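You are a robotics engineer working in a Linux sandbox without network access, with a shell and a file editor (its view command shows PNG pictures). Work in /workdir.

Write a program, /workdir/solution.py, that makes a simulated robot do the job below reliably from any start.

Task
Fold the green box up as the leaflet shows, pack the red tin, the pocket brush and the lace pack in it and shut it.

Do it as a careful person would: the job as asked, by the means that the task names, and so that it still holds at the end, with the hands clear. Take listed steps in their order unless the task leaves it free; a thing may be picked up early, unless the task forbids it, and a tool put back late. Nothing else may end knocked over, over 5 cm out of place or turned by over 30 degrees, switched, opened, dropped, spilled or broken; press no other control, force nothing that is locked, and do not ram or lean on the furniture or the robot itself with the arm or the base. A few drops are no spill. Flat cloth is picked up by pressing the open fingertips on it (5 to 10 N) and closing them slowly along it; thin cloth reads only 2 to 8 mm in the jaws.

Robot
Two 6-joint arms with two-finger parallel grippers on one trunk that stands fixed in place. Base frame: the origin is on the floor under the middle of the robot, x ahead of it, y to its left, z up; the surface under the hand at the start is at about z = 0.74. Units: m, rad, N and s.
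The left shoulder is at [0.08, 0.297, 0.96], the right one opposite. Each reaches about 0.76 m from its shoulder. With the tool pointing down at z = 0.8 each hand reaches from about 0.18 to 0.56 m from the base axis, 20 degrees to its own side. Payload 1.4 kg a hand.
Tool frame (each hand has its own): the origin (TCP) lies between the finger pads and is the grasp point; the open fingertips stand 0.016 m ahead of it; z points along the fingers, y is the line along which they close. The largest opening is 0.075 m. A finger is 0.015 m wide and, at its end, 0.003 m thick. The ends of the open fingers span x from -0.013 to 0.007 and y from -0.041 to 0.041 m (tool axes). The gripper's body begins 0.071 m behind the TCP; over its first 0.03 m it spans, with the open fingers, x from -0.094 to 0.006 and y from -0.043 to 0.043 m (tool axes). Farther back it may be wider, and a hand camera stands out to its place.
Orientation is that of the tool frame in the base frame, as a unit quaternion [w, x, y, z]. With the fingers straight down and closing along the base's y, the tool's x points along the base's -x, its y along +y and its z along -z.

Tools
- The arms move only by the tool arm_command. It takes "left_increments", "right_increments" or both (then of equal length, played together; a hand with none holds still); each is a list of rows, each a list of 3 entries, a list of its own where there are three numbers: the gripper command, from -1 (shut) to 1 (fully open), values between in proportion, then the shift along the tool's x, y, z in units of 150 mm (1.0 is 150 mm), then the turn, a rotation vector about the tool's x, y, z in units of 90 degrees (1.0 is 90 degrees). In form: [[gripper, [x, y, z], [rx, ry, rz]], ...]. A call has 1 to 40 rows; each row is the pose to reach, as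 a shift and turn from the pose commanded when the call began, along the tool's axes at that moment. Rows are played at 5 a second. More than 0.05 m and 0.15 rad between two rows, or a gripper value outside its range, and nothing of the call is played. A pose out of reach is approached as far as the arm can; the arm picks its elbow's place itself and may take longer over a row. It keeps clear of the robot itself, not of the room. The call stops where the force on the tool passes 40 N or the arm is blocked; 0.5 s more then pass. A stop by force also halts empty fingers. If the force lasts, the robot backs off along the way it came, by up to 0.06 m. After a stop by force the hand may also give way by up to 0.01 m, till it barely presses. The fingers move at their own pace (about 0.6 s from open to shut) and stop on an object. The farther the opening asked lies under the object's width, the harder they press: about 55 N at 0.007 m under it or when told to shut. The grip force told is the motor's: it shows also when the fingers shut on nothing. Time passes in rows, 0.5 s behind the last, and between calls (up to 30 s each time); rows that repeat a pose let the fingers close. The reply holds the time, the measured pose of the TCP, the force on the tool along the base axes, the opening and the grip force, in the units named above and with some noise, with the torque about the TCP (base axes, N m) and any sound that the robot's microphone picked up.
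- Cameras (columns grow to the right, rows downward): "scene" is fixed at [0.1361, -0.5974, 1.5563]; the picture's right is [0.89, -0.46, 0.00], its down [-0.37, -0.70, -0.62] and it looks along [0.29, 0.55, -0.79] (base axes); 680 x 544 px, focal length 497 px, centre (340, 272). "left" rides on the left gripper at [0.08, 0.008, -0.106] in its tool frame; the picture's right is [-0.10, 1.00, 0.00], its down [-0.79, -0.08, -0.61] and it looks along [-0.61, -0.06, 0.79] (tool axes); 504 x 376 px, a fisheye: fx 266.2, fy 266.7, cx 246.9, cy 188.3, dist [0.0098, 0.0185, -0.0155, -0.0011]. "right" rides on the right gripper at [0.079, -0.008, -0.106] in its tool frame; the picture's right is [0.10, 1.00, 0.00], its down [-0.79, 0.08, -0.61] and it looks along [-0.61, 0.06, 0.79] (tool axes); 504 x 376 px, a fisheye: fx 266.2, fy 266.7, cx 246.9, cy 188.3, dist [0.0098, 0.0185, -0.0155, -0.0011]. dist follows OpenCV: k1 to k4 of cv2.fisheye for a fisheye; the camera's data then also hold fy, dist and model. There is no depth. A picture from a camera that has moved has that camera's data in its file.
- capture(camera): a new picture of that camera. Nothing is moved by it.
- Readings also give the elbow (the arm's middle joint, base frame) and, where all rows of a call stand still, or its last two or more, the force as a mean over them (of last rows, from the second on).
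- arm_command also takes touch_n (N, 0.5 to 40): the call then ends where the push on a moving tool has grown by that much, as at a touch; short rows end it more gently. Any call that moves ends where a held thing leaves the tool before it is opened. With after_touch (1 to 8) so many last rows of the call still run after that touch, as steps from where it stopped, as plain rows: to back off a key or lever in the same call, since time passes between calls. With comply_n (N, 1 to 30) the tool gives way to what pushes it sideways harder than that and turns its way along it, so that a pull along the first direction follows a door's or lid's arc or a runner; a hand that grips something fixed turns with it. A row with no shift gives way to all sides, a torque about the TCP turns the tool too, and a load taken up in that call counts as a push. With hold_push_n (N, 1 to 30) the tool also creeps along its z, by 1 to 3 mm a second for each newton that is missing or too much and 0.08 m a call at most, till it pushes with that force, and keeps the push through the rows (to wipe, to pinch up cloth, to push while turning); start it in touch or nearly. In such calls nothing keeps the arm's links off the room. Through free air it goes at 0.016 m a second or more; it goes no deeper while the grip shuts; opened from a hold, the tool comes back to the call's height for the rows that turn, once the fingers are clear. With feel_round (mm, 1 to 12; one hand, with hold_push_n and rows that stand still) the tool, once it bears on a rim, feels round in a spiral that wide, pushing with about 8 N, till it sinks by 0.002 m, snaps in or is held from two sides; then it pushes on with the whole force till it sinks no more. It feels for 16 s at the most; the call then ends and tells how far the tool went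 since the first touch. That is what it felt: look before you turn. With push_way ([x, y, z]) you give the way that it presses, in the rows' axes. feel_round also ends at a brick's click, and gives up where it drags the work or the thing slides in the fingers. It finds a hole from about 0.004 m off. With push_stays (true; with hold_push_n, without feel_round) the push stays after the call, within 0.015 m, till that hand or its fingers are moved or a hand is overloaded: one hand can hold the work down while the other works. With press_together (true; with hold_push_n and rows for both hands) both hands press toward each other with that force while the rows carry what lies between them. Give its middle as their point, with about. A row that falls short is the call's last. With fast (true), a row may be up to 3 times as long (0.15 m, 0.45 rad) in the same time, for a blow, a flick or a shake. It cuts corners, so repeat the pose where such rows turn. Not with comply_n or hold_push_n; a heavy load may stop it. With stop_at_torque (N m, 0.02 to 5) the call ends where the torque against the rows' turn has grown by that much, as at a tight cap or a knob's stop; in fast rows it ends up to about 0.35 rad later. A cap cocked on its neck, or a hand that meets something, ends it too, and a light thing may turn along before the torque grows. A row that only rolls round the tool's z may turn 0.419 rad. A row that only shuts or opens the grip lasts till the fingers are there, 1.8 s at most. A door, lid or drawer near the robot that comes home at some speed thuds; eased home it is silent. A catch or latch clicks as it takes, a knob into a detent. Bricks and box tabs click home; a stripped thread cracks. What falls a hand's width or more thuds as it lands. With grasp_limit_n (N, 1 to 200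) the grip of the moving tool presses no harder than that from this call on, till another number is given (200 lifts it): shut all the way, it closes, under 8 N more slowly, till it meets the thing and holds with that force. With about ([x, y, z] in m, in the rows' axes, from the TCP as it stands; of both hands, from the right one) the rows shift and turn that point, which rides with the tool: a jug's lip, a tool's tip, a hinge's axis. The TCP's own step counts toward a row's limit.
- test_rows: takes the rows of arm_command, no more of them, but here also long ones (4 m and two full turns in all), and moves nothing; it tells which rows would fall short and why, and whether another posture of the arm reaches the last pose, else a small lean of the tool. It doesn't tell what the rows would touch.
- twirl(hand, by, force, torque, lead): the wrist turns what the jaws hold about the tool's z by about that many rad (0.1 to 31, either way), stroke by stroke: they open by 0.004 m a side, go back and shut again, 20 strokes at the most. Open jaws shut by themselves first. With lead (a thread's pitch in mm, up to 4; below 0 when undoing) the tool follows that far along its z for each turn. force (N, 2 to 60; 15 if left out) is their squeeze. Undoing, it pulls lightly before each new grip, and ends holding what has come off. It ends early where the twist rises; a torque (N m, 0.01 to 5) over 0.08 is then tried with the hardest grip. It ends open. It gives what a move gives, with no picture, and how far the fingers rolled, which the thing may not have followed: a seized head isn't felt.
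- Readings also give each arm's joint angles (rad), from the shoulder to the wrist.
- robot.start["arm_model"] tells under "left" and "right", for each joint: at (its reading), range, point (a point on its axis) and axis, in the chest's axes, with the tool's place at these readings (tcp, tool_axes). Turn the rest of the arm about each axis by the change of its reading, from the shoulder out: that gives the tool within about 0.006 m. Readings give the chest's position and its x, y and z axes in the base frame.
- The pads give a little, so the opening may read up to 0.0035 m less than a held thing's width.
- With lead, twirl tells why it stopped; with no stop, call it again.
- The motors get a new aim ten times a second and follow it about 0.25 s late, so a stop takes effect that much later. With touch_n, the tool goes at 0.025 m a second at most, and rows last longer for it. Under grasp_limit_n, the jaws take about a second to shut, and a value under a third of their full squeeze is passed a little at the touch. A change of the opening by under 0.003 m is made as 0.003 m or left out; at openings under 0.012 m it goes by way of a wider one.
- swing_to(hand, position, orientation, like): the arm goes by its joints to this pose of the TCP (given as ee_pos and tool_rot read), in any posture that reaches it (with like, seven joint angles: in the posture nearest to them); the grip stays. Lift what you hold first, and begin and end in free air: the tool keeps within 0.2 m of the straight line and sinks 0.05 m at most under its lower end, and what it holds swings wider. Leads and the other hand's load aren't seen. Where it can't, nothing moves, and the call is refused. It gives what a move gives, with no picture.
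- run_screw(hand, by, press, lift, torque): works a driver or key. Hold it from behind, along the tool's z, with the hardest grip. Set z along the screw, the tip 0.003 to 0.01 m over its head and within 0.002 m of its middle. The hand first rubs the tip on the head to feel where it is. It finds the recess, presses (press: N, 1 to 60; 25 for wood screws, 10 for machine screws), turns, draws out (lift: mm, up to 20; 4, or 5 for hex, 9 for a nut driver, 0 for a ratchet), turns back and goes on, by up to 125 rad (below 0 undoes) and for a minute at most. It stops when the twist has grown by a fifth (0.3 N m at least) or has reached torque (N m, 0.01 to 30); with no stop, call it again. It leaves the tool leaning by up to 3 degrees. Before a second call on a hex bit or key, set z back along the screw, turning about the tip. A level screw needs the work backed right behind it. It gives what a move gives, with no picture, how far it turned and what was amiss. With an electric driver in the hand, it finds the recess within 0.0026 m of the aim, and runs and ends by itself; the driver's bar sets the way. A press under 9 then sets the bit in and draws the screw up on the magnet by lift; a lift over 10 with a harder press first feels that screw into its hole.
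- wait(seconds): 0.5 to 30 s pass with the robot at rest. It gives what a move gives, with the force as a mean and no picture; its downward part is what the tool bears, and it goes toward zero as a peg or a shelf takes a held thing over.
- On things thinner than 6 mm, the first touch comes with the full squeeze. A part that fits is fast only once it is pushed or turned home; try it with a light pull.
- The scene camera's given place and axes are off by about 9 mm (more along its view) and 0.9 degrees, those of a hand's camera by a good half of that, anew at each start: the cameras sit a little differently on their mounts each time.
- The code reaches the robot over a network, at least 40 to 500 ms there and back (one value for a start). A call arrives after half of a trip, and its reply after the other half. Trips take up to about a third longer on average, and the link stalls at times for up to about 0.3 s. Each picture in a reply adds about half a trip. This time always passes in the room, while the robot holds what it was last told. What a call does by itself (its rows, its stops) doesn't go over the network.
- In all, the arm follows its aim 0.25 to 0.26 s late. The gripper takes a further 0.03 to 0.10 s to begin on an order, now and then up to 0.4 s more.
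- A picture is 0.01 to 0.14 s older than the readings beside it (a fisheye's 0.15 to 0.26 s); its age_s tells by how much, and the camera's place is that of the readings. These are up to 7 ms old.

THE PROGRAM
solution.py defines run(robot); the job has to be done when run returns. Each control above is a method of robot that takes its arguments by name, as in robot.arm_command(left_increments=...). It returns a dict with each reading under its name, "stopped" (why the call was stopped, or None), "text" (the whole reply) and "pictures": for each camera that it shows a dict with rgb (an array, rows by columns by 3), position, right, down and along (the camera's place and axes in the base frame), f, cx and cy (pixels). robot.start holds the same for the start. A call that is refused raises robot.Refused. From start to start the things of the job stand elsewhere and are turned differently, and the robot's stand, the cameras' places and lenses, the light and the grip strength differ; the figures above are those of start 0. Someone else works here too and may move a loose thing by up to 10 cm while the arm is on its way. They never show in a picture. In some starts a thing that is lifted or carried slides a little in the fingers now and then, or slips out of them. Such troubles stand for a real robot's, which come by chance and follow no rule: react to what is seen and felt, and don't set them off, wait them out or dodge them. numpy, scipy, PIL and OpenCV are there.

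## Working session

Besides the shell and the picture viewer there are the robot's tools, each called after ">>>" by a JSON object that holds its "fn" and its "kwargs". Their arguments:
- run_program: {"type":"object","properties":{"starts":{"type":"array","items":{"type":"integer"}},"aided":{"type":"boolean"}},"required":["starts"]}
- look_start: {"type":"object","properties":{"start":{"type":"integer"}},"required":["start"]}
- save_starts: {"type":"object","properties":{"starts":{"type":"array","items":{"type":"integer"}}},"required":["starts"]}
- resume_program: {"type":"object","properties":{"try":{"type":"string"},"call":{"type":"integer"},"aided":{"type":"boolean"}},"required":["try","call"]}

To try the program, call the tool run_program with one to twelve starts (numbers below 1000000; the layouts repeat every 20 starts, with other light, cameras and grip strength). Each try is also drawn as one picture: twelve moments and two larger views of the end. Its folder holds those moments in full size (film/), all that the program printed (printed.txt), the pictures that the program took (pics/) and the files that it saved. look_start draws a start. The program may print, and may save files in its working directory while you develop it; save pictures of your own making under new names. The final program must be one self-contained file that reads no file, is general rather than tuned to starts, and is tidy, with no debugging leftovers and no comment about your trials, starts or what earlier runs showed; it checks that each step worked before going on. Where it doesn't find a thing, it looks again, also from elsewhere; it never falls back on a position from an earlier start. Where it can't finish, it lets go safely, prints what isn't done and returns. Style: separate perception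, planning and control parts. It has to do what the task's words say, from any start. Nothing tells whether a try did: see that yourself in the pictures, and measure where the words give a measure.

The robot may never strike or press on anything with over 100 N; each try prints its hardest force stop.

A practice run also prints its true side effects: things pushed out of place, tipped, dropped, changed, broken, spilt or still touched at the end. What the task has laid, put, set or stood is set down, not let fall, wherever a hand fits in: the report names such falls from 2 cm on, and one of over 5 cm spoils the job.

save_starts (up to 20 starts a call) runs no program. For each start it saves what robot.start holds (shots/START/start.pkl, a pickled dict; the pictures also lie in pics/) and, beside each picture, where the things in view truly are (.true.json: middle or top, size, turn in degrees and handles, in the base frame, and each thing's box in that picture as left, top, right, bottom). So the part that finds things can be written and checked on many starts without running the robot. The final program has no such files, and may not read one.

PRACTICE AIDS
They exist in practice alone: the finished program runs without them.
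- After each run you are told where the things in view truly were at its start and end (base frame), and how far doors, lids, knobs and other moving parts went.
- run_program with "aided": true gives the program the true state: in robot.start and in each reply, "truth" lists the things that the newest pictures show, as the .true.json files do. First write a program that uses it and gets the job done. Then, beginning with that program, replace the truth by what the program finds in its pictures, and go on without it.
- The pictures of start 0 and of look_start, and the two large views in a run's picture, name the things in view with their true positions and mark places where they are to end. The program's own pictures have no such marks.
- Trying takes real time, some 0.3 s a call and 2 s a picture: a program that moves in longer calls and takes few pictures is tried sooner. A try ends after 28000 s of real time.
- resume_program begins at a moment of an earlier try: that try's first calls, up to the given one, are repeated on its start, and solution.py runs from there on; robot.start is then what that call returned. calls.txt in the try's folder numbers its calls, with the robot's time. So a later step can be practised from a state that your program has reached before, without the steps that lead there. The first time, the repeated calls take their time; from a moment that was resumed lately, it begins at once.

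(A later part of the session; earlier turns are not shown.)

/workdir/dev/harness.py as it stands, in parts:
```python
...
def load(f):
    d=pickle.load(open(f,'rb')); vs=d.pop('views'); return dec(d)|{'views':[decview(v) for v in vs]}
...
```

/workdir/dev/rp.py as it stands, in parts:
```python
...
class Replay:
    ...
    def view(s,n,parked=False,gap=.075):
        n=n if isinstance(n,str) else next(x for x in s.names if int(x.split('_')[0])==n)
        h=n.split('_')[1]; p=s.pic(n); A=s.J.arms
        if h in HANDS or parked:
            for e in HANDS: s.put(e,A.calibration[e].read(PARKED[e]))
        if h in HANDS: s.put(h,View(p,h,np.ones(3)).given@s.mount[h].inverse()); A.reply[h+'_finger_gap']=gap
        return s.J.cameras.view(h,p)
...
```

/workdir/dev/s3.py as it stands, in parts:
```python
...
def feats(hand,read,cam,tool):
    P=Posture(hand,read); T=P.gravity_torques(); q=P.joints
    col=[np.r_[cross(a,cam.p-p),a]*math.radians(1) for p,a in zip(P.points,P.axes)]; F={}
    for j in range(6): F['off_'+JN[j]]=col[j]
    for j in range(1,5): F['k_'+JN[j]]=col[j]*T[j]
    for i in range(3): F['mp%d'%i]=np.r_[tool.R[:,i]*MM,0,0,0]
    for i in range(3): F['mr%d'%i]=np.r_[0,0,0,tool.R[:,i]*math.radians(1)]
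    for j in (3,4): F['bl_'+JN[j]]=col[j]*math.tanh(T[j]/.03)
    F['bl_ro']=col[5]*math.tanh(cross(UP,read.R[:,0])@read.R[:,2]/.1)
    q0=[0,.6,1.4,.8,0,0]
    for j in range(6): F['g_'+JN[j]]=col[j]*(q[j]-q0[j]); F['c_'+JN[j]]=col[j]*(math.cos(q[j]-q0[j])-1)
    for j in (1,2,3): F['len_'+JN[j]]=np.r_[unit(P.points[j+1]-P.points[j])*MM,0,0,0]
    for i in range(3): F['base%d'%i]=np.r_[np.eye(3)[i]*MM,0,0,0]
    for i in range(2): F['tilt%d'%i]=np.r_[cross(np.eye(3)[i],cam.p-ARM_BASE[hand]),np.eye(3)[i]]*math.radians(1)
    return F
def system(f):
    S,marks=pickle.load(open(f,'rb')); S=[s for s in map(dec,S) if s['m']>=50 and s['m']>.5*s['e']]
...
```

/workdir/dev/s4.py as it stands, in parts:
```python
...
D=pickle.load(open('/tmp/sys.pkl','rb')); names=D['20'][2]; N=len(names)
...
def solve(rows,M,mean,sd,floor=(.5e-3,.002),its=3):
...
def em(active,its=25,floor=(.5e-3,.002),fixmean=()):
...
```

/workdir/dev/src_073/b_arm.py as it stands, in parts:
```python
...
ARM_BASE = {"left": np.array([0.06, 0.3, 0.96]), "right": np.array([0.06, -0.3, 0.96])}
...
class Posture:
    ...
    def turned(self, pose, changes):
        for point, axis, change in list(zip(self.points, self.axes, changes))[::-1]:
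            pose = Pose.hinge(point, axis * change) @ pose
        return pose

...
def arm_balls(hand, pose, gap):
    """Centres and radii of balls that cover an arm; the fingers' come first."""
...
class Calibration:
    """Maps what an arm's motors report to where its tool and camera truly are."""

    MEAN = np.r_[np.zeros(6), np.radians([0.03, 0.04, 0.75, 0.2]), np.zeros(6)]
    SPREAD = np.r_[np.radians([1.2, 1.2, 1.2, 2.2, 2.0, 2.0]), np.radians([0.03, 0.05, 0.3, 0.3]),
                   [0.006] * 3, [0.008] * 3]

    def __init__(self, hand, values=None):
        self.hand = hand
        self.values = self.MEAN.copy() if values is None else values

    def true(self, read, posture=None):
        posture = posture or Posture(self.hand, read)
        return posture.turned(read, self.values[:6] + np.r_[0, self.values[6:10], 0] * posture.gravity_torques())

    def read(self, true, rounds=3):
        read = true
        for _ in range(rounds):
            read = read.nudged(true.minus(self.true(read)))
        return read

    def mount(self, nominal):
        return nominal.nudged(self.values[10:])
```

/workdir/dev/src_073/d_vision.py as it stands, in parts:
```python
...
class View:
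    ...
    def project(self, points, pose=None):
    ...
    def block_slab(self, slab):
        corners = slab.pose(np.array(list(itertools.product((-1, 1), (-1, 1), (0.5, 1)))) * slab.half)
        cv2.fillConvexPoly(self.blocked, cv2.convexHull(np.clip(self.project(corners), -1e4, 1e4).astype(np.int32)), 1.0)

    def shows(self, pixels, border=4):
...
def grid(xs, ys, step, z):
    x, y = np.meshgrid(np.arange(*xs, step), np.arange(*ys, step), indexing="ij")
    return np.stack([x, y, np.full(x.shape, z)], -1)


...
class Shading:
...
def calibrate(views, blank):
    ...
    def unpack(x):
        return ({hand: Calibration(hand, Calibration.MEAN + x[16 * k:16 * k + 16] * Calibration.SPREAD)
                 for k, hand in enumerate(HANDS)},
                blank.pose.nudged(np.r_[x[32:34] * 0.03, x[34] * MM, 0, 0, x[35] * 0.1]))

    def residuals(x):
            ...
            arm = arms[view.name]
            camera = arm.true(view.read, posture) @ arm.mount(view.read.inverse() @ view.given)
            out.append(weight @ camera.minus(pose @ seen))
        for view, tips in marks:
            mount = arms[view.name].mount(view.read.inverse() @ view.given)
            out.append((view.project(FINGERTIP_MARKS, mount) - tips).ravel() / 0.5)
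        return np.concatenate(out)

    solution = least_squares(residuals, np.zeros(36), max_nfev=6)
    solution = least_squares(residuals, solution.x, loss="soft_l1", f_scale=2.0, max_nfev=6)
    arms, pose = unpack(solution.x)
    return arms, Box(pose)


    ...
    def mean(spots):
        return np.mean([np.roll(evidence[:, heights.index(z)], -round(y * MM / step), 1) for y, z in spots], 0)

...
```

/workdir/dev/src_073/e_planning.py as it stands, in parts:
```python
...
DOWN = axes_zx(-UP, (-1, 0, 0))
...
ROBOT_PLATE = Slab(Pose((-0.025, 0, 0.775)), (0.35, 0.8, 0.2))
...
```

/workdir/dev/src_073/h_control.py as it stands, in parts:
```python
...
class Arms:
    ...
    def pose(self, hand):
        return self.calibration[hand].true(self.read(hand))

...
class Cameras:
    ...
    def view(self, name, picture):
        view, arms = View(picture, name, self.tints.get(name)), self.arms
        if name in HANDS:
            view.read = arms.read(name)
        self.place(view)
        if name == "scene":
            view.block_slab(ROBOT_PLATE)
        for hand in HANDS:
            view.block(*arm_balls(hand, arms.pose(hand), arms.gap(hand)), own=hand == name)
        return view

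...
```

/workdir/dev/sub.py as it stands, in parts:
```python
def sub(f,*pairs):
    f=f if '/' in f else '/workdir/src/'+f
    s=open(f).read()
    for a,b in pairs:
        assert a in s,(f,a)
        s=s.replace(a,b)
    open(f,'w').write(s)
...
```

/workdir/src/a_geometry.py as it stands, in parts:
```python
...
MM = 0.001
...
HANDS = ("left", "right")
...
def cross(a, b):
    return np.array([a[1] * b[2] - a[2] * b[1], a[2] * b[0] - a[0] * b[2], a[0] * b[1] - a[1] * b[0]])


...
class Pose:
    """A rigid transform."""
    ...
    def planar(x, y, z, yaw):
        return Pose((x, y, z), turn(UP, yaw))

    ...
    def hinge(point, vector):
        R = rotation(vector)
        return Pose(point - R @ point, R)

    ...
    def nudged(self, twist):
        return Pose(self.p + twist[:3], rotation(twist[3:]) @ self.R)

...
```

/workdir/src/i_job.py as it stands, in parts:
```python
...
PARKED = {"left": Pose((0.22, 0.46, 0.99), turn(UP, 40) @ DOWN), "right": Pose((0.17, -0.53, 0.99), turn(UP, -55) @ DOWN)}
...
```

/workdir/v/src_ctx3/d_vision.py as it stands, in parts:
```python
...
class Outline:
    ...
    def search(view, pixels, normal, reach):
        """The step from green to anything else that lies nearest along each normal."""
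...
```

```bash
cd /workdir; cat > dev/s5.py <<'E'
__name__='x'
exec(open('/workdir/dev/s4.py').read())
import collections
def test(mean,sd,floor=(.5e-3,.002),use=lambda r:r['kind']=='sur',show=False):
    T=collections.defaultdict(list)
    for k,(rows,M,_) in D.items():
        x=solve([r for r in rows if use(r)],M,mean,sd,floor)[0]
        for r in rows:
            y=r['y']-r['A']@x[r['h']*N:r['h']*N+N]; t=r['tag'].split()
            key='lr'[r['h']]+' '+(r['kind'] if r['kind']!='app' else t[0] if t[1:2]==['lr'[r['h']]] and t[0] in('roll','raise','shut') else 'app')
            T[key].append([(r['E']@y)[2]*1e3,np.degrees(np.hypot(y[3],y[4]))])
    print('   '+'; '.join('%s %.1f±%.1f (%.2f°)'%(k,np.median(a[:,0]),1.48*np.median(abs(a[:,0]-np.median(a[:,0]))),np.median(a[:,1])) for k in sorted(T) for a in [np.array(T[k])]))
    if show: print(np.array(T['l roll'])[:,0].round(1))
if len(sys.argv)>1:
  test(mean0,sd0,show=True)
  for act in sys.argv[1:]:
    m,s=em(tuple(act.split(',')),60); test(m,s,show=True)
E
python3 dev/s5.py zz tilt len base g_ c_ bl
```

```text
   l app 0.5±2.0 (0.31°); l obs 0.3±1.4 (0.27°); l roll 2.2±1.9 (0.56°); l sur 0.1±1.8 (0.20°); r app 0.1±1.1 (0.36°); r obs -0.6±0.7 (0.30°); r raise -1.0±1.2 (0.51°); r shut -1.7±1.1 (0.53°); r sur -0.0±0.4 (0.19°)
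[ 2.3  2.7  3.1  4.8  4.   1.7  3.2  1.4  6.1  5.5  4.5  3.9 -0.8  1.6  1.6  0.3  1.8  3.5  2.1  0.4 -0.9  2.7  2.2 -2.9 -0.8]
('zz',) median chi 2.91 mean 4.48
off_hd 0.57/0.31±1.31; off_lf -0.84/-1.33±0.42; off_el 0.16/0.54±0.44; off_nd 0.24/-0.70±2.20; off_sw 0.13/0.04±1.36; off_ro 0.15/0.26±2.00; k_lf 0.07/0.07±0.02; k_el 0.11/0.05±0.07; k_nd 0.78/0.70±0.11; k_sw 0.64/0.66±0.58; mp0 -0.58/-0.16±4.61; mp1 0.32/1.36±3.60; mp2 1.15/1.06±6.00; mr0 -0.06/-0.05±0.30; mr1 -0.08/-0.25±0.36; mr2 -0.18/-0.18±0.25;
   l app 0.2±1.9 (0.31°); l obs 0.2±1.6 (0.26°); l roll 1.9±2.0 (0.57°); l sur 0.0±1.7 (0.21°); r app 0.1±1.1 (0.40°); r obs -0.5±0.7 (0.30°); r raise -1.0±1.5 (0.69°); r shut -1.6±1.2 (0.85°); r sur -0.0±0.4 (0.20°)
[ 1.9  2.   2.5  4.1  3.4  0.2  2.9  0.7  5.6  4.4  3.4  3.  -1.8  0.6  1.4 -0.2  1.4  3.1  1.8 -0.2 -1.5  2.3  2.5 -4.  -1.6]
('tilt',) median chi 2.13 mean 3.01
off_hd 0.65/0.28±1.29; off_lf -0.02/-0.20±0.34; off_el 0.28/0.16±0.35; off_nd 0.30/-0.65±2.24; off_sw 0.63/-0.14±1.50; off_ro 0.05/0.21±1.97; k_lf 0.04/0.05±0.01; k_el 0.06/0.06±0.04; k_nd 0.61/0.62±0.04; k_sw 1.47/1.55±0.21; mp0 -0.80/-0.34±4.57; mp1 0.27/1.34±3.59; mp2 1.33/1.16±5.97; mr0 -0.05/-0.03±0.29; mr1 -0.04/-0.23±0.37; mr2 -0.31/-0.20±0.27; tilt0 0.10/-0.04±0.25; tilt1 -0.87/-0.74±0.31;
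   l app -0.0±0.9 (0.27°); l obs 0.1±0.9 (0.21°); l roll -0.3±1.0 (0.40°); l sur 0.0±0.4 (0.13°); r app 0.2±0.9 (0.30°); r obs -0.5±0.7 (0.24°); r raise -0.9±1.1 (0.41°); r shut -1.5±0.5 (0.38°); r sur 0.0±0.4 (0.16°)
[-0.5 -0.3  0.1  0.4 -0.3 -0.5  0.2 -1.3  0.9  1.1  0.1 -0.1 -1.4  0.9 -0.5 -1.4  0.4  0.2 -1.1 -0.6 -3.2  0.9  0.  -2.5 -1.1]
('len',) median chi 2.67 mean 4.14
off_hd 0.52/0.23±1.33; off_lf -0.48/-0.62±0.22; off_el -0.25/0.25±0.43; off_nd 0.13/-0.53±2.30; off_sw 0.14/0.03±1.36; off_ro 0.15/0.25±2.02; k_lf 0.05/0.04±0.01; k_el 0.19/-0.02±0.13; k_nd 0.67/0.67±0.04; k_sw 0.73/0.83±0.58; mp0 -0.63/-0.11±4.60; mp1 0.33/1.41±3.62; mp2 1.38/1.06±5.93; mr0 -0.06/-0.04±0.29; mr1 -0.08/-0.26±0.36; mr2 -0.16/-0.16±0.22; len_lf -0.16/-1.77±1.99; len_el 0.94/-2.04±1.81; len_nd -1.90/-1.17±1.03;
   l app 0.3±2.0 (0.30°); l obs 0.4±1.6 (0.26°); l roll 1.8±2.1 (0.60°); l sur 0.0±1.6 (0.20°); r app 0.0±1.2 (0.38°); r obs -0.2±0.8 (0.29°); r raise -1.2±1.3 (0.67°); r shut -1.2±1.2 (0.87°); r sur -0.0±0.4 (0.21°)
[ 1.8  2.8  3.3  4.4  3.7  0.2  2.8  0.6  5.4  4.4  3.4  3.4 -2.5  0.4  1.1  0.3  0.8  2.5  1.3  0.7 -0.8  2.7  2.5 -4.1 -1.6]
('base',) median chi 2.82 mean 4.29
off_hd 0.58/0.38±1.27; off_lf -0.90/-1.23±0.26; off_el 0.18/0.49±0.38; off_nd 0.29/-0.75±2.43; off_sw 0.12/0.04±1.35; off_ro 0.13/0.27±2.09; k_lf 0.07/0.07±0.01; k_el 0.10/0.06±0.04; k_nd 0.78/0.72±0.10; k_sw 0.61/0.68±0.43; mp0 -0.60/-0.15±4.60; mp1 0.31/1.37±3.60; mp2 1.16/1.15±5.86; mr0 -0.07/-0.05±0.29; mr1 -0.08/-0.25±0.36; mr2 -0.18/-0.16±0.25; base0 1.14/1.15±0.75; base1 -0.79/-1.23±2.54; base2 -0.30/0.44±2.09;
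   l app 0.3±1.9 (0.30°); l obs 0.4±1.6 (0.26°); l roll 1.7±2.2 (0.57°); l sur 0.0±1.8 (0.21°); r app 0.1±1.1 (0.39°); r obs -0.4±0.7 (0.29°); r raise -1.0±1.5 (0.59°); r shut -1.5±1.3 (0.80°); r sur 0.0±0.4 (0.19°)
[ 2.   1.6  2.1  4.5  3.8  0.2  3.1  0.6  5.5  4.7  3.7  3.3 -1.4  0.6  1.6 -0.   1.5  2.9  1.7 -0.4 -0.5  2.5  2.5 -3.4 -1.2]
('g_',) median chi 2.62 mean 4.15
off_hd 0.81/0.43±1.34; off_lf -0.92/-1.04±0.54; off_el 0.24/0.81±0.74; off_nd 0.20/-0.63±2.12; off_sw 0.10/0.03±1.35; off_ro 0.15/0.26±2.00; k_lf 0.07/0.05±0.04; k_el 0.10/-0.02±0.10; k_nd 0.79/0.64±0.19; k_sw 1.18/1.19±0.15; mp0 -0.58/-0.15±4.58; mp1 0.35/1.39±3.61; mp2 1.16/1.04±5.96; mr0 -0.06/-0.04±0.29; mr1 -0.07/-0.24±0.36; mr2 -0.17/-0.18±0.24; g_hd 0.19/-0.15±0.25; g_lf -0.18/-0.16±0.09; g_el -0.05/-0.31±0.26; g_nd -0.04/-0.22±0.17; g_sw -0.32/-0.23±0.22; g_ro -0.04/-0.04±0.00;
   l app 0.0±2.2 (0.36°); l obs 0.3±1.5 (0.27°); l roll 1.1±1.9 (0.53°); l sur 0.0±1.8 (0.19°); r app -0.0±1.1 (0.40°); r obs -0.4±0.8 (0.30°); r raise -1.4±1.3 (0.66°); r shut -1.5±1.4 (0.80°); r sur -0.0±0.4 (0.20°)
[ 1.2  2.4  2.9  3.1  2.3  0.2  2.7  0.4  5.4  3.2  2.1  3.8 -2.8  0.2  1.1 -0.7  0.8  0.5 -0.8  0.  -5.3  2.4  2.3 -5.4 -3. ]
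('c_',) median chi 2.68 mean 4.20
off_hd 0.74/0.45±1.30; off_lf -0.92/-1.22±0.31; off_el 0.26/0.50±0.39; off_nd 0.23/-0.65±2.17; off_sw 0.08/0.05±1.35; off_ro 0.16/0.29±2.00; k_lf 0.07/0.06±0.01; k_el 0.10/0.04±0.08; k_nd 0.82/0.78±0.08; k_sw 0.49/0.80±0.45; mp0 -0.62/-0.20±4.59; mp1 0.30/1.37±3.60; mp2 1.27/1.12±5.97; mr0 -0.07/-0.04±0.30; mr1 -0.07/-0.24±0.36; mr2 -0.20/-0.19±0.24; c_hd 0.36/0.66±0.36; c_lf -0.09/-0.07±1.42; c_el -0.27/0.06±0.28; c_nd 0.28/0.37±0.20; c_sw -0.36/0.72±0.89; c_ro 0.01/0.02±0.03;
   l app 0.1±2.1 (0.30°); l obs 0.3±1.4 (0.26°); l roll 1.5±2.2 (0.55°); l sur 0.2±1.6 (0.20°); r app 0.1±1.1 (0.40°); r obs -0.6±0.7 (0.29°); r raise -1.2±1.3 (0.68°); r shut -1.9±1.4 (0.66°); r sur -0.0±0.4 (0.21°)
[ 1.5  2.6  3.1  3.5  2.8 -0.2  2.7  0.6  5.8  4.   2.9  3.  -1.4  0.9  1.3 -0.3  1.1  2.7  1.4 -0.  -1.   2.5  2.6 -3.9 -1.7]
('bl',) median chi 2.89 mean 4.42
off_hd 0.58/0.31±1.31; off_lf -0.82/-1.32±0.42; off_el 0.14/0.54±0.45; off_nd 0.25/-0.70±2.20; off_sw 0.13/0.03±1.35; off_ro 0.17/0.26±2.00; k_lf 0.07/0.07±0.02; k_el 0.11/0.05±0.07; k_nd 0.78/0.69±0.12; k_sw -0.07/0.24±0.58; mp0 -0.58/-0.16±4.61; mp1 0.33/1.36±3.60; mp2 1.16/1.06±5.99; mr0 -0.06/-0.05±0.30; mr1 -0.08/-0.24±0.36; mr2 -0.19/-0.18±0.25; bl_nd 0.01/0.01±0.01; bl_sw 0.13/0.07±0.07; bl_ro 0.01/-0.00±0.04;
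   l app 0.1±1.9 (0.31°); l obs 0.2±1.6 (0.26°); l roll 1.8±1.9 (0.54°); l sur 0.0±1.7 (0.22°); r app 0.1±1.2 (0.41°); r obs -0.5±0.7 (0.30°); r raise -1.2±1.6 (0.59°); r shut -1.7±1.3 (0.72°); r sur -0.0±0.4 (0.20°)
[ 1.8  1.9  2.3  4.1  3.4  0.2  2.8  0.6  5.6  4.5  3.4  2.8 -1.8  0.7  1.2 -0.3  1.4  3.1  1.8 -0.3 -1.4  2.2  2.4 -4.  -1.5]
```

```bash
cd /workdir; python3 - <<'E'
s=open('dev/s3.py').read()
s=s.replace("    return F\n","    F['mf1']=F['tilt1']*T[1]*math.cos(q[0])/10\n    return F\n",1); open('dev/s3.py','w').write(s)
E
python3 dev/s3.py; python3 dev/s5.py mf tilt,mf tilt,base tilt,len tilt,bl tilt,len,bl_sw,base| sed 's/mp0.*mr2[^;]*;//' | tail -n +3; cat > dev/s6.py <<'E'
import sys; sys.argv=sys.argv[:1]
exec(open('/workdir/dev/s5.py').read())
m,s=em(('tilt','base'),40); I=[names.index(n) for n in('tilt0','tilt1','base2','off_lf','off_el','k_lf','k_nd')]; X=[]
for k,(rows,M,_) in D.items():
    x=solve(rows,M,m,s)[0]; X.append([x[I],x[N:][I]]); print(k,np.array(X[-1]).T.ravel())
X=np.array(X); print([round(np.corrcoef(X[:,0,i],X[:,1,i])[0,1],2) for i in range(len(I))])
E
python3 dev/s6.py | tail -n +3
```

```text
('mf',) median chi 2.45 mean 3.47
off_hd 0.58/0.27±1.29; off_lf -0.49/-1.03±0.44; off_el 0.29/0.24±0.33; off_nd 0.35/-0.70±2.22; off_sw 0.27/-0.05±1.39; off_ro 0.16/0.23±1.99; k_lf 0.07/0.11±0.04; k_el 0.05/0.08±0.06; k_nd 0.57/0.58±0.04; k_sw 0.74/1.08±0.54;  mf1 -0.65/-0.63±0.37;
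   l app 0.0±0.9 (0.28°); l obs 0.1±1.0 (0.23°); l roll -0.3±1.0 (0.48°); l sur 0.0±0.4 (0.16°); r app -0.0±1.0 (0.31°); r obs -0.7±0.7 (0.25°); r raise -0.6±1.6 (0.47°); r shut -1.5±0.8 (0.58°); r sur 0.0±0.4 (0.16°)
[-0.4  0.   0.4 -0.5 -1.1 -0.1 -0.3 -0.8  0.3  1.  -0.  -0.1 -1.3  0.9 -0.  -1.4  0.3  0.7 -0.6 -0.5 -2.4  0.8 -1.8 -2.7 -1.1]
('tilt', 'mf') median chi 2.12 mean 3.00
off_hd 0.66/0.27±1.29; off_lf 0.05/-0.10±0.33; off_el 0.27/0.19±0.34; off_nd 0.30/-0.65±2.24; off_sw 0.71/-0.15±1.52; off_ro 0.02/0.20±1.97; k_lf 0.03/0.03±0.01; k_el 0.07/0.06±0.03; k_nd 0.61/0.62±0.03; k_sw 1.54/1.61±0.20;  tilt0 0.18/-0.06±0.27; tilt1 -1.03/-0.88±0.31; mf1 0.18/0.19±0.05;
   l app 0.1±0.9 (0.29°); l obs 0.1±0.8 (0.21°); l roll -0.1±0.9 (0.41°); l sur 0.1±0.4 (0.13°); r app 0.2±0.9 (0.30°); r obs -0.5±0.7 (0.24°); r raise -0.9±1.1 (0.39°); r shut -1.7±0.6 (0.38°); r sur 0.0±0.4 (0.17°)
[-0.6 -0.4  0.1  0.6 -0.  -0.5  0.3 -1.4  1.   1.2  0.2 -0.1 -1.5  0.9 -0.4 -1.5  0.4  0.3 -1.1 -0.6 -3.2  1.   0.5 -2.3 -1. ]
('tilt', 'base') median chi 1.98 mean 2.77
off_hd 0.59/0.40±1.24; off_lf 0.17/-0.01±0.28; off_el 0.08/0.09±0.31; off_nd 0.39/-0.71±2.46; off_sw 0.61/-0.13±1.49; off_ro -0.07/0.24±2.06; k_lf 0.04/0.04±0.00; k_el 0.07/0.07±0.01; k_nd 0.61/0.62±0.03; k_sw 1.48/1.59±0.20;  base0 0.35/0.33±0.70; base1 -0.15/-1.82±2.61; base2 -0.51/0.61±2.10; tilt0 0.02/-0.03±0.18; tilt1 -0.97/-0.76±0.33;
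   l app 0.1±0.9 (0.28°); l obs 0.2±0.9 (0.21°); l roll -0.2±0.9 (0.39°); l sur 0.1±0.4 (0.12°); r app 0.2±0.9 (0.30°); r obs -0.4±0.7 (0.24°); r raise -0.8±1.1 (0.34°); r shut -1.5±0.5 (0.40°); r sur 0.1±0.3 (0.15°)
[-0.3 -0.6 -0.2  0.8  0.1 -0.5  0.1 -1.4  1.   1.4  0.4  0.2 -0.9  0.5 -0.3 -1.6  0.5  0.2 -1.1 -1.  -1.8  1.   0.  -2.1 -1. ]
('tilt', 'len') median chi 1.95 mean 2.72
off_hd 0.64/0.29±1.32; off_lf 0.61/0.35±0.31; off_el -0.05/-0.12±0.29; off_nd 0.35/-0.61±2.36; off_sw 0.66/-0.15±1.51; off_ro 0.01/0.21±2.00; k_lf 0.02/0.02±0.00; k_el 0.06/0.04±0.03; k_nd 0.45/0.58±0.13; k_sw 1.68/1.71±0.16;  len_lf -0.96/-1.73±1.63; len_el -0.30/-1.24±0.80; len_nd -1.84/-1.87±0.87; tilt0 0.05/-0.05±0.24; tilt1 -0.94/-0.73±0.34;
   l app 0.1±0.9 (0.30°); l obs 0.2±0.8 (0.19°); l roll -0.2±0.9 (0.45°); l sur 0.0±0.4 (0.12°); r app 0.0±0.9 (0.29°); r obs -0.3±0.7 (0.24°); r raise -0.9±1.1 (0.43°); r shut -1.7±0.6 (0.45°); r sur 0.0±0.4 (0.17°)
[-0.6 -0.5 -0.   0.5 -0.2 -0.5  0.1 -1.5  0.8  1.5  0.5 -0.  -1.3  0.3 -0.5 -1.4  0.3  0.2 -1.2 -0.8 -2.2  0.8 -0.1 -2.2 -0.9]
('tilt', 'bl') median chi 2.06 mean 2.96
off_hd 0.65/0.28±1.29; off_lf 0.02/-0.20±0.36; off_el 0.29/0.17±0.35; off_nd 0.31/-0.65±2.23; off_sw 0.63/-0.14±1.50; off_ro 0.04/0.21±1.97; k_lf 0.04/0.05±0.01; k_el 0.06/0.06±0.04; k_nd 0.54/0.55±0.03; k_sw 1.23/1.31±0.20;  bl_nd 0.03/0.03±0.01; bl_sw 0.05/0.04±0.01; bl_ro 0.03/0.00±0.05; tilt0 0.09/-0.04±0.25; tilt1 -0.89/-0.74±0.32;
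   l app -0.0±0.9 (0.27°); l obs 0.1±0.9 (0.20°); l roll -0.3±1.0 (0.38°); l sur 0.0±0.4 (0.13°); r app 0.2±0.9 (0.29°); r obs -0.5±0.6 (0.24°); r raise -1.1±1.0 (0.38°); r shut -1.7±0.6 (0.32°); r sur 0.0±0.4 (0.16°)
[-0.6 -0.4  0.1  0.4 -0.3 -0.5  0.1 -1.3  1.   1.1  0.1 -0.2 -1.4  0.9 -0.4 -1.4  0.4  0.2 -1.1 -0.6 -3.2  0.9  0.  -2.5 -1.1]
('tilt', 'len', 'bl_sw', 'base') median chi 1.88 mean 2.60
off_hd 0.58/0.34±1.26; off_lf 0.70/0.36±0.33; off_el -0.12/-0.14±0.30; off_nd 0.41/-0.66±2.43; off_sw 0.64/-0.14±1.49; off_ro -0.05/0.24±2.06; k_lf 0.02/0.02±0.00; k_el 0.06/0.05±0.01; k_nd 0.47/0.58±0.11; k_sw 1.32/1.35±0.11;  bl_sw 0.06/0.06±0.01; len_lf -0.51/-1.71±1.38; len_el -0.25/-0.98±0.57; len_nd -1.64/-1.64±0.30; base0 0.53/0.54±0.75; base1 -0.10/-1.32±2.48; base2 -0.39/0.46±1.62; tilt0 -0.01/-0.04±0.18; tilt1 -1.00/-0.73±0.36;
   l app 0.1±0.9 (0.29°); l obs 0.2±0.9 (0.19°); l roll -0.3±1.0 (0.40°); l sur 0.0±0.4 (0.12°); r app 0.1±0.9 (0.29°); r obs -0.3±0.7 (0.24°); r raise -1.0±1.1 (0.36°); r shut -1.6±0.6 (0.43°); r sur -0.0±0.4 (0.14°)
[-0.6 -0.7 -0.3  0.8  0.2 -0.4  0.1 -1.5  0.9  1.7  0.6  0.1 -1.   0.4 -0.4 -1.6  0.4  0.3 -1.  -1.1 -2.3  0.9 -0.3 -2.1 -0.9]
20 [ 0.14  0.2  -1.17 -0.27 -2.15  0.67  0.4  -0.43 -0.24 -0.31  0.04  0.04  0.61  0.63]
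21 [-0.22  0.13 -0.86 -0.76  0.59 -0.34  0.09  0.12  0.   -0.16  0.04  0.04  0.6   0.63]
30 [ 0.04  0.04 -1.07 -0.72 -0.17 -2.03  0.32  0.09  0.41 -0.51  0.04  0.04  0.6   0.61]
31 [ 0.04 -0.37 -0.89 -0.92 -0.86  1.53  0.25 -0.1  -0.03  0.1   0.04  0.04  0.61  0.62]
33 [ 0.05  0.15 -1.   -0.65 -0.1   0.17  0.15 -0.16  0.23  0.27  0.04  0.04  0.62  0.64]
34 [ 0.15 -0.06 -1.02 -0.68  0.69  0.76  0.24 -0.08  0.57  0.08  0.04  0.04  0.61  0.63]
37 [-0.13  0.04 -1.07 -0.97  1.25  1.32  0.05  0.1   0.31  0.19  0.04  0.04  0.61  0.62]
38 [-0.04  0.03 -1.29 -0.37  0.37  0.65  0.37 -0.34  0.54  0.15  0.04  0.04  0.61  0.62]
22 [ 0.07 -0.14 -1.09 -1.03 -0.14  0.19  0.22  0.23  0.19  0.49  0.04  0.04  0.61  0.63]
23 [-0.09  0.36 -0.91  0.   -1.72  3.65 -0.05 -0.47  0.14 -0.23  0.04  0.04  0.61  0.62]
24 [ 0.18  0.26 -0.53 -0.66  1.07  3.28 -0.11  0.12 -0.06  0.02  0.04  0.04  0.61  0.62]
25 [-0.06 -0.08 -1.07 -0.58 -0.2  -0.97  0.3  -0.11  0.24  0.06  0.04  0.04  0.6   0.63]
27 [ 0.13 -0.21 -0.66 -0.47 -1.79 -5.76  0.07 -0.26 -0.34 -0.17  0.04  0.04  0.61  0.62]
28 [ 0.26 -0.06 -0.91 -1.03 -1.4   0.03  0.28  0.25  0.03  0.21  0.04  0.04  0.61  0.61]
29 [ 0.06  0.01 -1.17 -0.71  0.83  2.14  0.31 -0.   -0.16 -0.01  0.04  0.04  0.61  0.62]
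32 [-0.02  0.02 -0.41 -0.84 -0.53  2.2  -0.19 -0.03 -0.37  0.24  0.04  0.04  0.61  0.63]
35 [ 0.1  -0.32 -1.73 -1.52 -6.46 -0.53  0.28  0.54 -0.22  0.68  0.04  0.04  0.6   0.63]
36 [-0.07  0.04 -0.84 -0.93  1.82  1.64  0.01  0.06  0.31  0.41  0.04  0.04  0.62  0.62]
39 [-0.25 -0.24 -0.72 -1.13  0.67  1.89  0.15  0.45  0.19  0.02  0.04  0.04  0.62  0.61]
51 [ 0.01 -0.34 -1.01 -0.92 -2.01  1.32  0.22 -0.26 -0.05  0.36  0.04  0.04  0.61  0.63]
[np.float64(-0.05), np.float64(0.2), np.float64(0.27), np.float64(-0.04), np.float64(-0.02), np.float64(0.19), np.float64(0.11)]
```

```bash
cd /workdir; cp -r src dev/src_075; cat dev/sub.py; python3 - <<'E'
def sub(f,a,b):
    p='/workdir/src/'+f; s=open(p).read(); assert s.count(a)==1,(f,a,s.count(a)); open(p,'w').write(s.replace(a,b))
sub('b_arm.py','''    """Maps what an arm's motors report to where its tool and camera truly are."""

    MEAN = np.r_[np.zeros(6), np.radians([0.03, 0.04, 0.75, 0.2]), np.zeros(6)]
    SPREAD = np.r_[np.radians([1.2, 1.2, 1.2, 2.2, 2.0, 2.0]), np.radians([0.03, 0.05, 0.3, 0.3]),
                   [0.006] * 3, [0.008] * 3]
''','''    """Maps what an arm's motors report to where its tool and camera truly are.

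    The values are six joint offsets, the sag of four joints per N m, the lean of the base and the camera's offset.
    """

    MEAN = np.r_[np.radians([0, -0.1, 0.2, 0, 0, 0]), np.radians([0.045, 0.06, 0.61, 1.5]), np.radians([0, -0.8]), np.zeros(6)]
    SPREAD = np.r_[np.radians([1.3, 0.45, 0.45, 2.4, 1.8, 2.0]), np.radians([0.015, 0.04, 0.08, 0.3]), np.radians([0.25, 0.35]),
                   [0.0055] * 3, [0.007] * 3]
''')
sub('b_arm.py','''        self.values = self.MEAN.copy() if values is None else values
''','''        self.values = self.MEAN.copy() if values is None else values
        self.lean = Pose.hinge(ARM_BASE[hand], np.r_[self.values[10:12], 0])
''')
sub('b_arm.py','''        return posture.turned(read, self.values[:6]''','''        return self.lean @ posture.turned(read, self.values[:6]''')
sub('b_arm.py','self.values[10:])','self.values[12:])')
sub('d_vision.py','''        return ({hand: Calibration(hand, Calibration.MEAN + x[16 * k:16 * k + 16] * Calibration.SPREAD)
                 for k, hand in enumerate(HANDS)},
                blank.pose.nudged(np.r_[x[32:34] * 0.03, x[34] * MM, 0, 0, x[35] * 0.1]))
''','''        return ({hand: Calibration(hand, Calibration.MEAN + own * Calibration.SPREAD)
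                 for hand, own in zip(HANDS, x[4:].reshape(2, -1))},
                blank.pose.nudged(np.r_[x[:2] * 0.03, x[2] * 0.3 * MM, 0, 0, x[3] * 0.1]))
''')
sub('d_vision.py','np.zeros(36)','np.zeros(4 + 2 * len(Calibration.MEAN))')
sub('d_vision.py','''        corners = slab.pose(np.array(list(itertools.product((-1, 1), (-1, 1), (0.5, 1)))) * slab.half)
        cv2.fillConvexPoly(self.blocked, cv2.convexHull(np.clip(self.project(corners), -1e4, 1e4).astype(np.int32)), 1.0)
''','''        """Marks the parts of the picture that the upper quarter of a level slab hides."""
        height, width = self.blocked.shape
        rays = self.rays(grid((1.5, width), (1.5, height), 4, 0)[..., :2]).transpose(1, 0, 2)
        eye = self.pose.p - slab.pose.p
        for level in (0.5, 1.0):
            hits = eye + rays * (level * slab.half[2] - eye[2]) / np.minimum(rays[..., 2:], -1e-3)
            hidden = np.all(abs(hits[..., :2]) < slab.half[:2], -1) & (eye[2] > level * slab.half[2])
            self.blocked = np.maximum(self.blocked, cv2.resize(hidden.astype(np.float32), (width, height)))
''')
sub('h_control.py','''        if name == "scene":
            view.block_slab(ROBOT_PLATE)
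''','''        view.block_slab(ROBOT_PLATE)
''')
E
cat > dev/p1.py <<'E'
exec(open('/workdir/dev/rp.py').read())
d={}
for f in glob.glob('runs/*/pics/000_scene.json')+glob.glob('shots/*/pics/000_scene.json'):
    k=int(re.search(r'(?:start|shots/)(\d+)',f)[1]); d[k]=np.array(json.load(open(f))['position'])
area=grid((.25,.56),(-.45,.2),.03,.76).reshape(-1,3)
def hid(eye,h,pose):
    c,r=arm_balls(h,pose,.075); rays=area-eye; rays/=np.linalg.norm(rays,axis=1)[:,None]
    return np.any(np.linalg.norm(np.cross(c-eye,rays[:,None]),axis=-1)<r+.01,1).mean()
def park(h,hd,r=.255): return Pose.planar(*ARM_BASE[h][:2],.99,hd)@Pose((r,0,0),DOWN)
H=(-40,-64,-80,-95,-110); rows=[]
for k in sorted(d):
    rows.append([hid(d[k],'right',PARKED['right'])]+[hid(d[k],'right',park('right',h)) for h in H]+[hid(d[k],'left',PARKED['left'])]+[hid(d[k],'left',park('left',h)) for h in (70,90)])
    if max(rows[-1])>.25: print(k,d[k].round(2).tolist(),(np.array(rows[-1])*100).astype(int))
print(np.mean(rows,0)*100)
m=pickle.load(open('shots/57/start.pkl','rb'))['arm_model']; print({h:[j['range'] for j in (m[h]['joints'] if 'joints' in m[h] else m[h])][:1] for h in HANDS})
E
python3 dev/p1.py
```

```text
def sub(f,*pairs):
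    f=f if '/' in f else '/workdir/src/'+f
    s=open(f).read()
    for a,b in pairs:
        assert a in s,(f,a)
        s=s.replace(a,b)
    open(f,'w').write(s)
def swap(f,start,end,new):
    f=f if '/' in f else '/workdir/src/'+f
    s=open(f).read(); i=s.index(start); j=s.index(end,i+1) if end else len(s)
    open(f,'w').write(s[:i]+new+s[j:])
0 [0.14, -0.6, 1.56] [15 64 13  0  0  0  0  0  0]
1 [-0.43, -1.26, 1.81] [66 40 66 80 68 28  0  0  0]
2 [-0.43, -0.75, 1.58] [50 40 47 56 71 84  0  0  0]
4 [0.18, -0.62, 1.52] [10 72  8  0  0  0  0  0  0]
5 [0.25, -1.28, 1.61] [ 5 36  4  0  0  0  0  0  0]
6 [-0.2, -0.54, 1.49] [62 53 64 76 85 90  0  0  0]
7 [0.14, -0.64, 1.5] [32 91 28  0  0  0  0  0  0]
8 [0.05, -0.92, 1.65] [62 76 59 13  0  0  0  0  0]
10 [-0.44, -1.29, 1.88] [70 46 71 79 60 26  0  0  0]
11 [0.22, -0.72, 1.54] [ 9 78  7  0  0  0  0  0  0]
13 [0.2, -0.77, 1.39] [45 80 41  0  0  0  0  0  0]
14 [-0.11, -0.73, 1.47] [82 57 82 97 95 31  0  0  0]
15 [-0.02, -0.93, 1.74] [64 77 61 23  0  0  0  0  0]
16 [0.21, -0.77, 1.41] [35 81 30  0  0  0  0  0  0]
18 [0.11, -0.84, 1.5] [74 76 71  7  0  0  0  0  0]
20 [0.23, -0.66, 1.54] [ 3 57  1  0  0  0  0  0  0]
24 [0.3, -1.04, 1.62] [ 1 40  1  0  0  0  0  0  0]
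25 [0.2, -0.9, 1.52] [26 72 22  0  0  0  0  0  0]
27 [0.03, -0.85, 1.73] [46 78 44  9  0  0  0  0  0]
28 [0.13, -1.04, 1.53] [40 61 38  0  0  0  0  0  0]
29 [0.26, -0.74, 1.59] [ 2 50  0  0  0  0  0  0  0]
30 [-0.8, -1.4, 2.26] [66 48 68 78 71 47  0  0  0]
31 [0.08, -0.76, 1.49] [88 82 86 23  0  0  0  0  0]
32 [0.04, -1.27, 1.99] [30 61 28  1  0  0  0  0  0]
33 [0.19, -0.73, 1.46] [28 91 25  0  0  0  0  0  0]
34 [-0.05, -0.84, 1.37] [77 35 75 94 49  0  0  0  0]
35 [0.12, -0.75, 1.47] [78 84 74  3  0  0  0  0  0]
36 [0.22, -0.7, 1.51] [ 8 85  6  0  0  0  0  0  0]
37 [0.21, -0.74, 1.59] [ 8 66  6  0  0  0  0  0  0]
38 [-0.04, -0.88, 1.38] [78 34 77 85 27  0  0  0  0]
39 [-0.22, -1.04, 1.66] [77 47 78 85 51 14  0  0  0]
40 [0.13, -0.53, 1.6] [ 7 42  6  0  0  0  0  0  0]
41 [-0.28, -1.27, 1.91] [79 56 79 61 27  6  0  0  0]
46 [-0.51, -0.8, 2.15] [51 48 52 48 39 27  0  0  0]
50 [-0.01, -0.64, 1.64] [56 74 55 24  3  0  0  0  0]
51 [0.18, -0.75, 1.55] [19 87 17  0  0  0  0  0  0]
53 [0.25, -0.58, 1.6] [ 0 28  0  0  0  0  0  0  0]
54 [0.08, -0.74, 1.57] [61 89 57 10  0  0  0  0  0]
57 [0.09, -0.82, 1.42] [90 65 88 33  0  0  0  0  0]
58 [0.09, -0.86, 1.48] [81 70 80 16  0  0  0  0  0]
[37.5 53.5 36.2 21.1 13.6  7.5  0.7  0.1  0. ]Traceback (most recent call last):
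  File "/workdir/dev/p1.py", line 15, in <module>
    m=pickle.load(open('shots/57/start.pkl','rb'))['arm_model']; print({h:[j['range'] for j in (m[h]['joints'] if 'joints' in m[h] else m[h])][:1] for h in HANDS})
                                                                           ~^^^^^^^^^
TypeError: string indices must be integers, not 'str'
```

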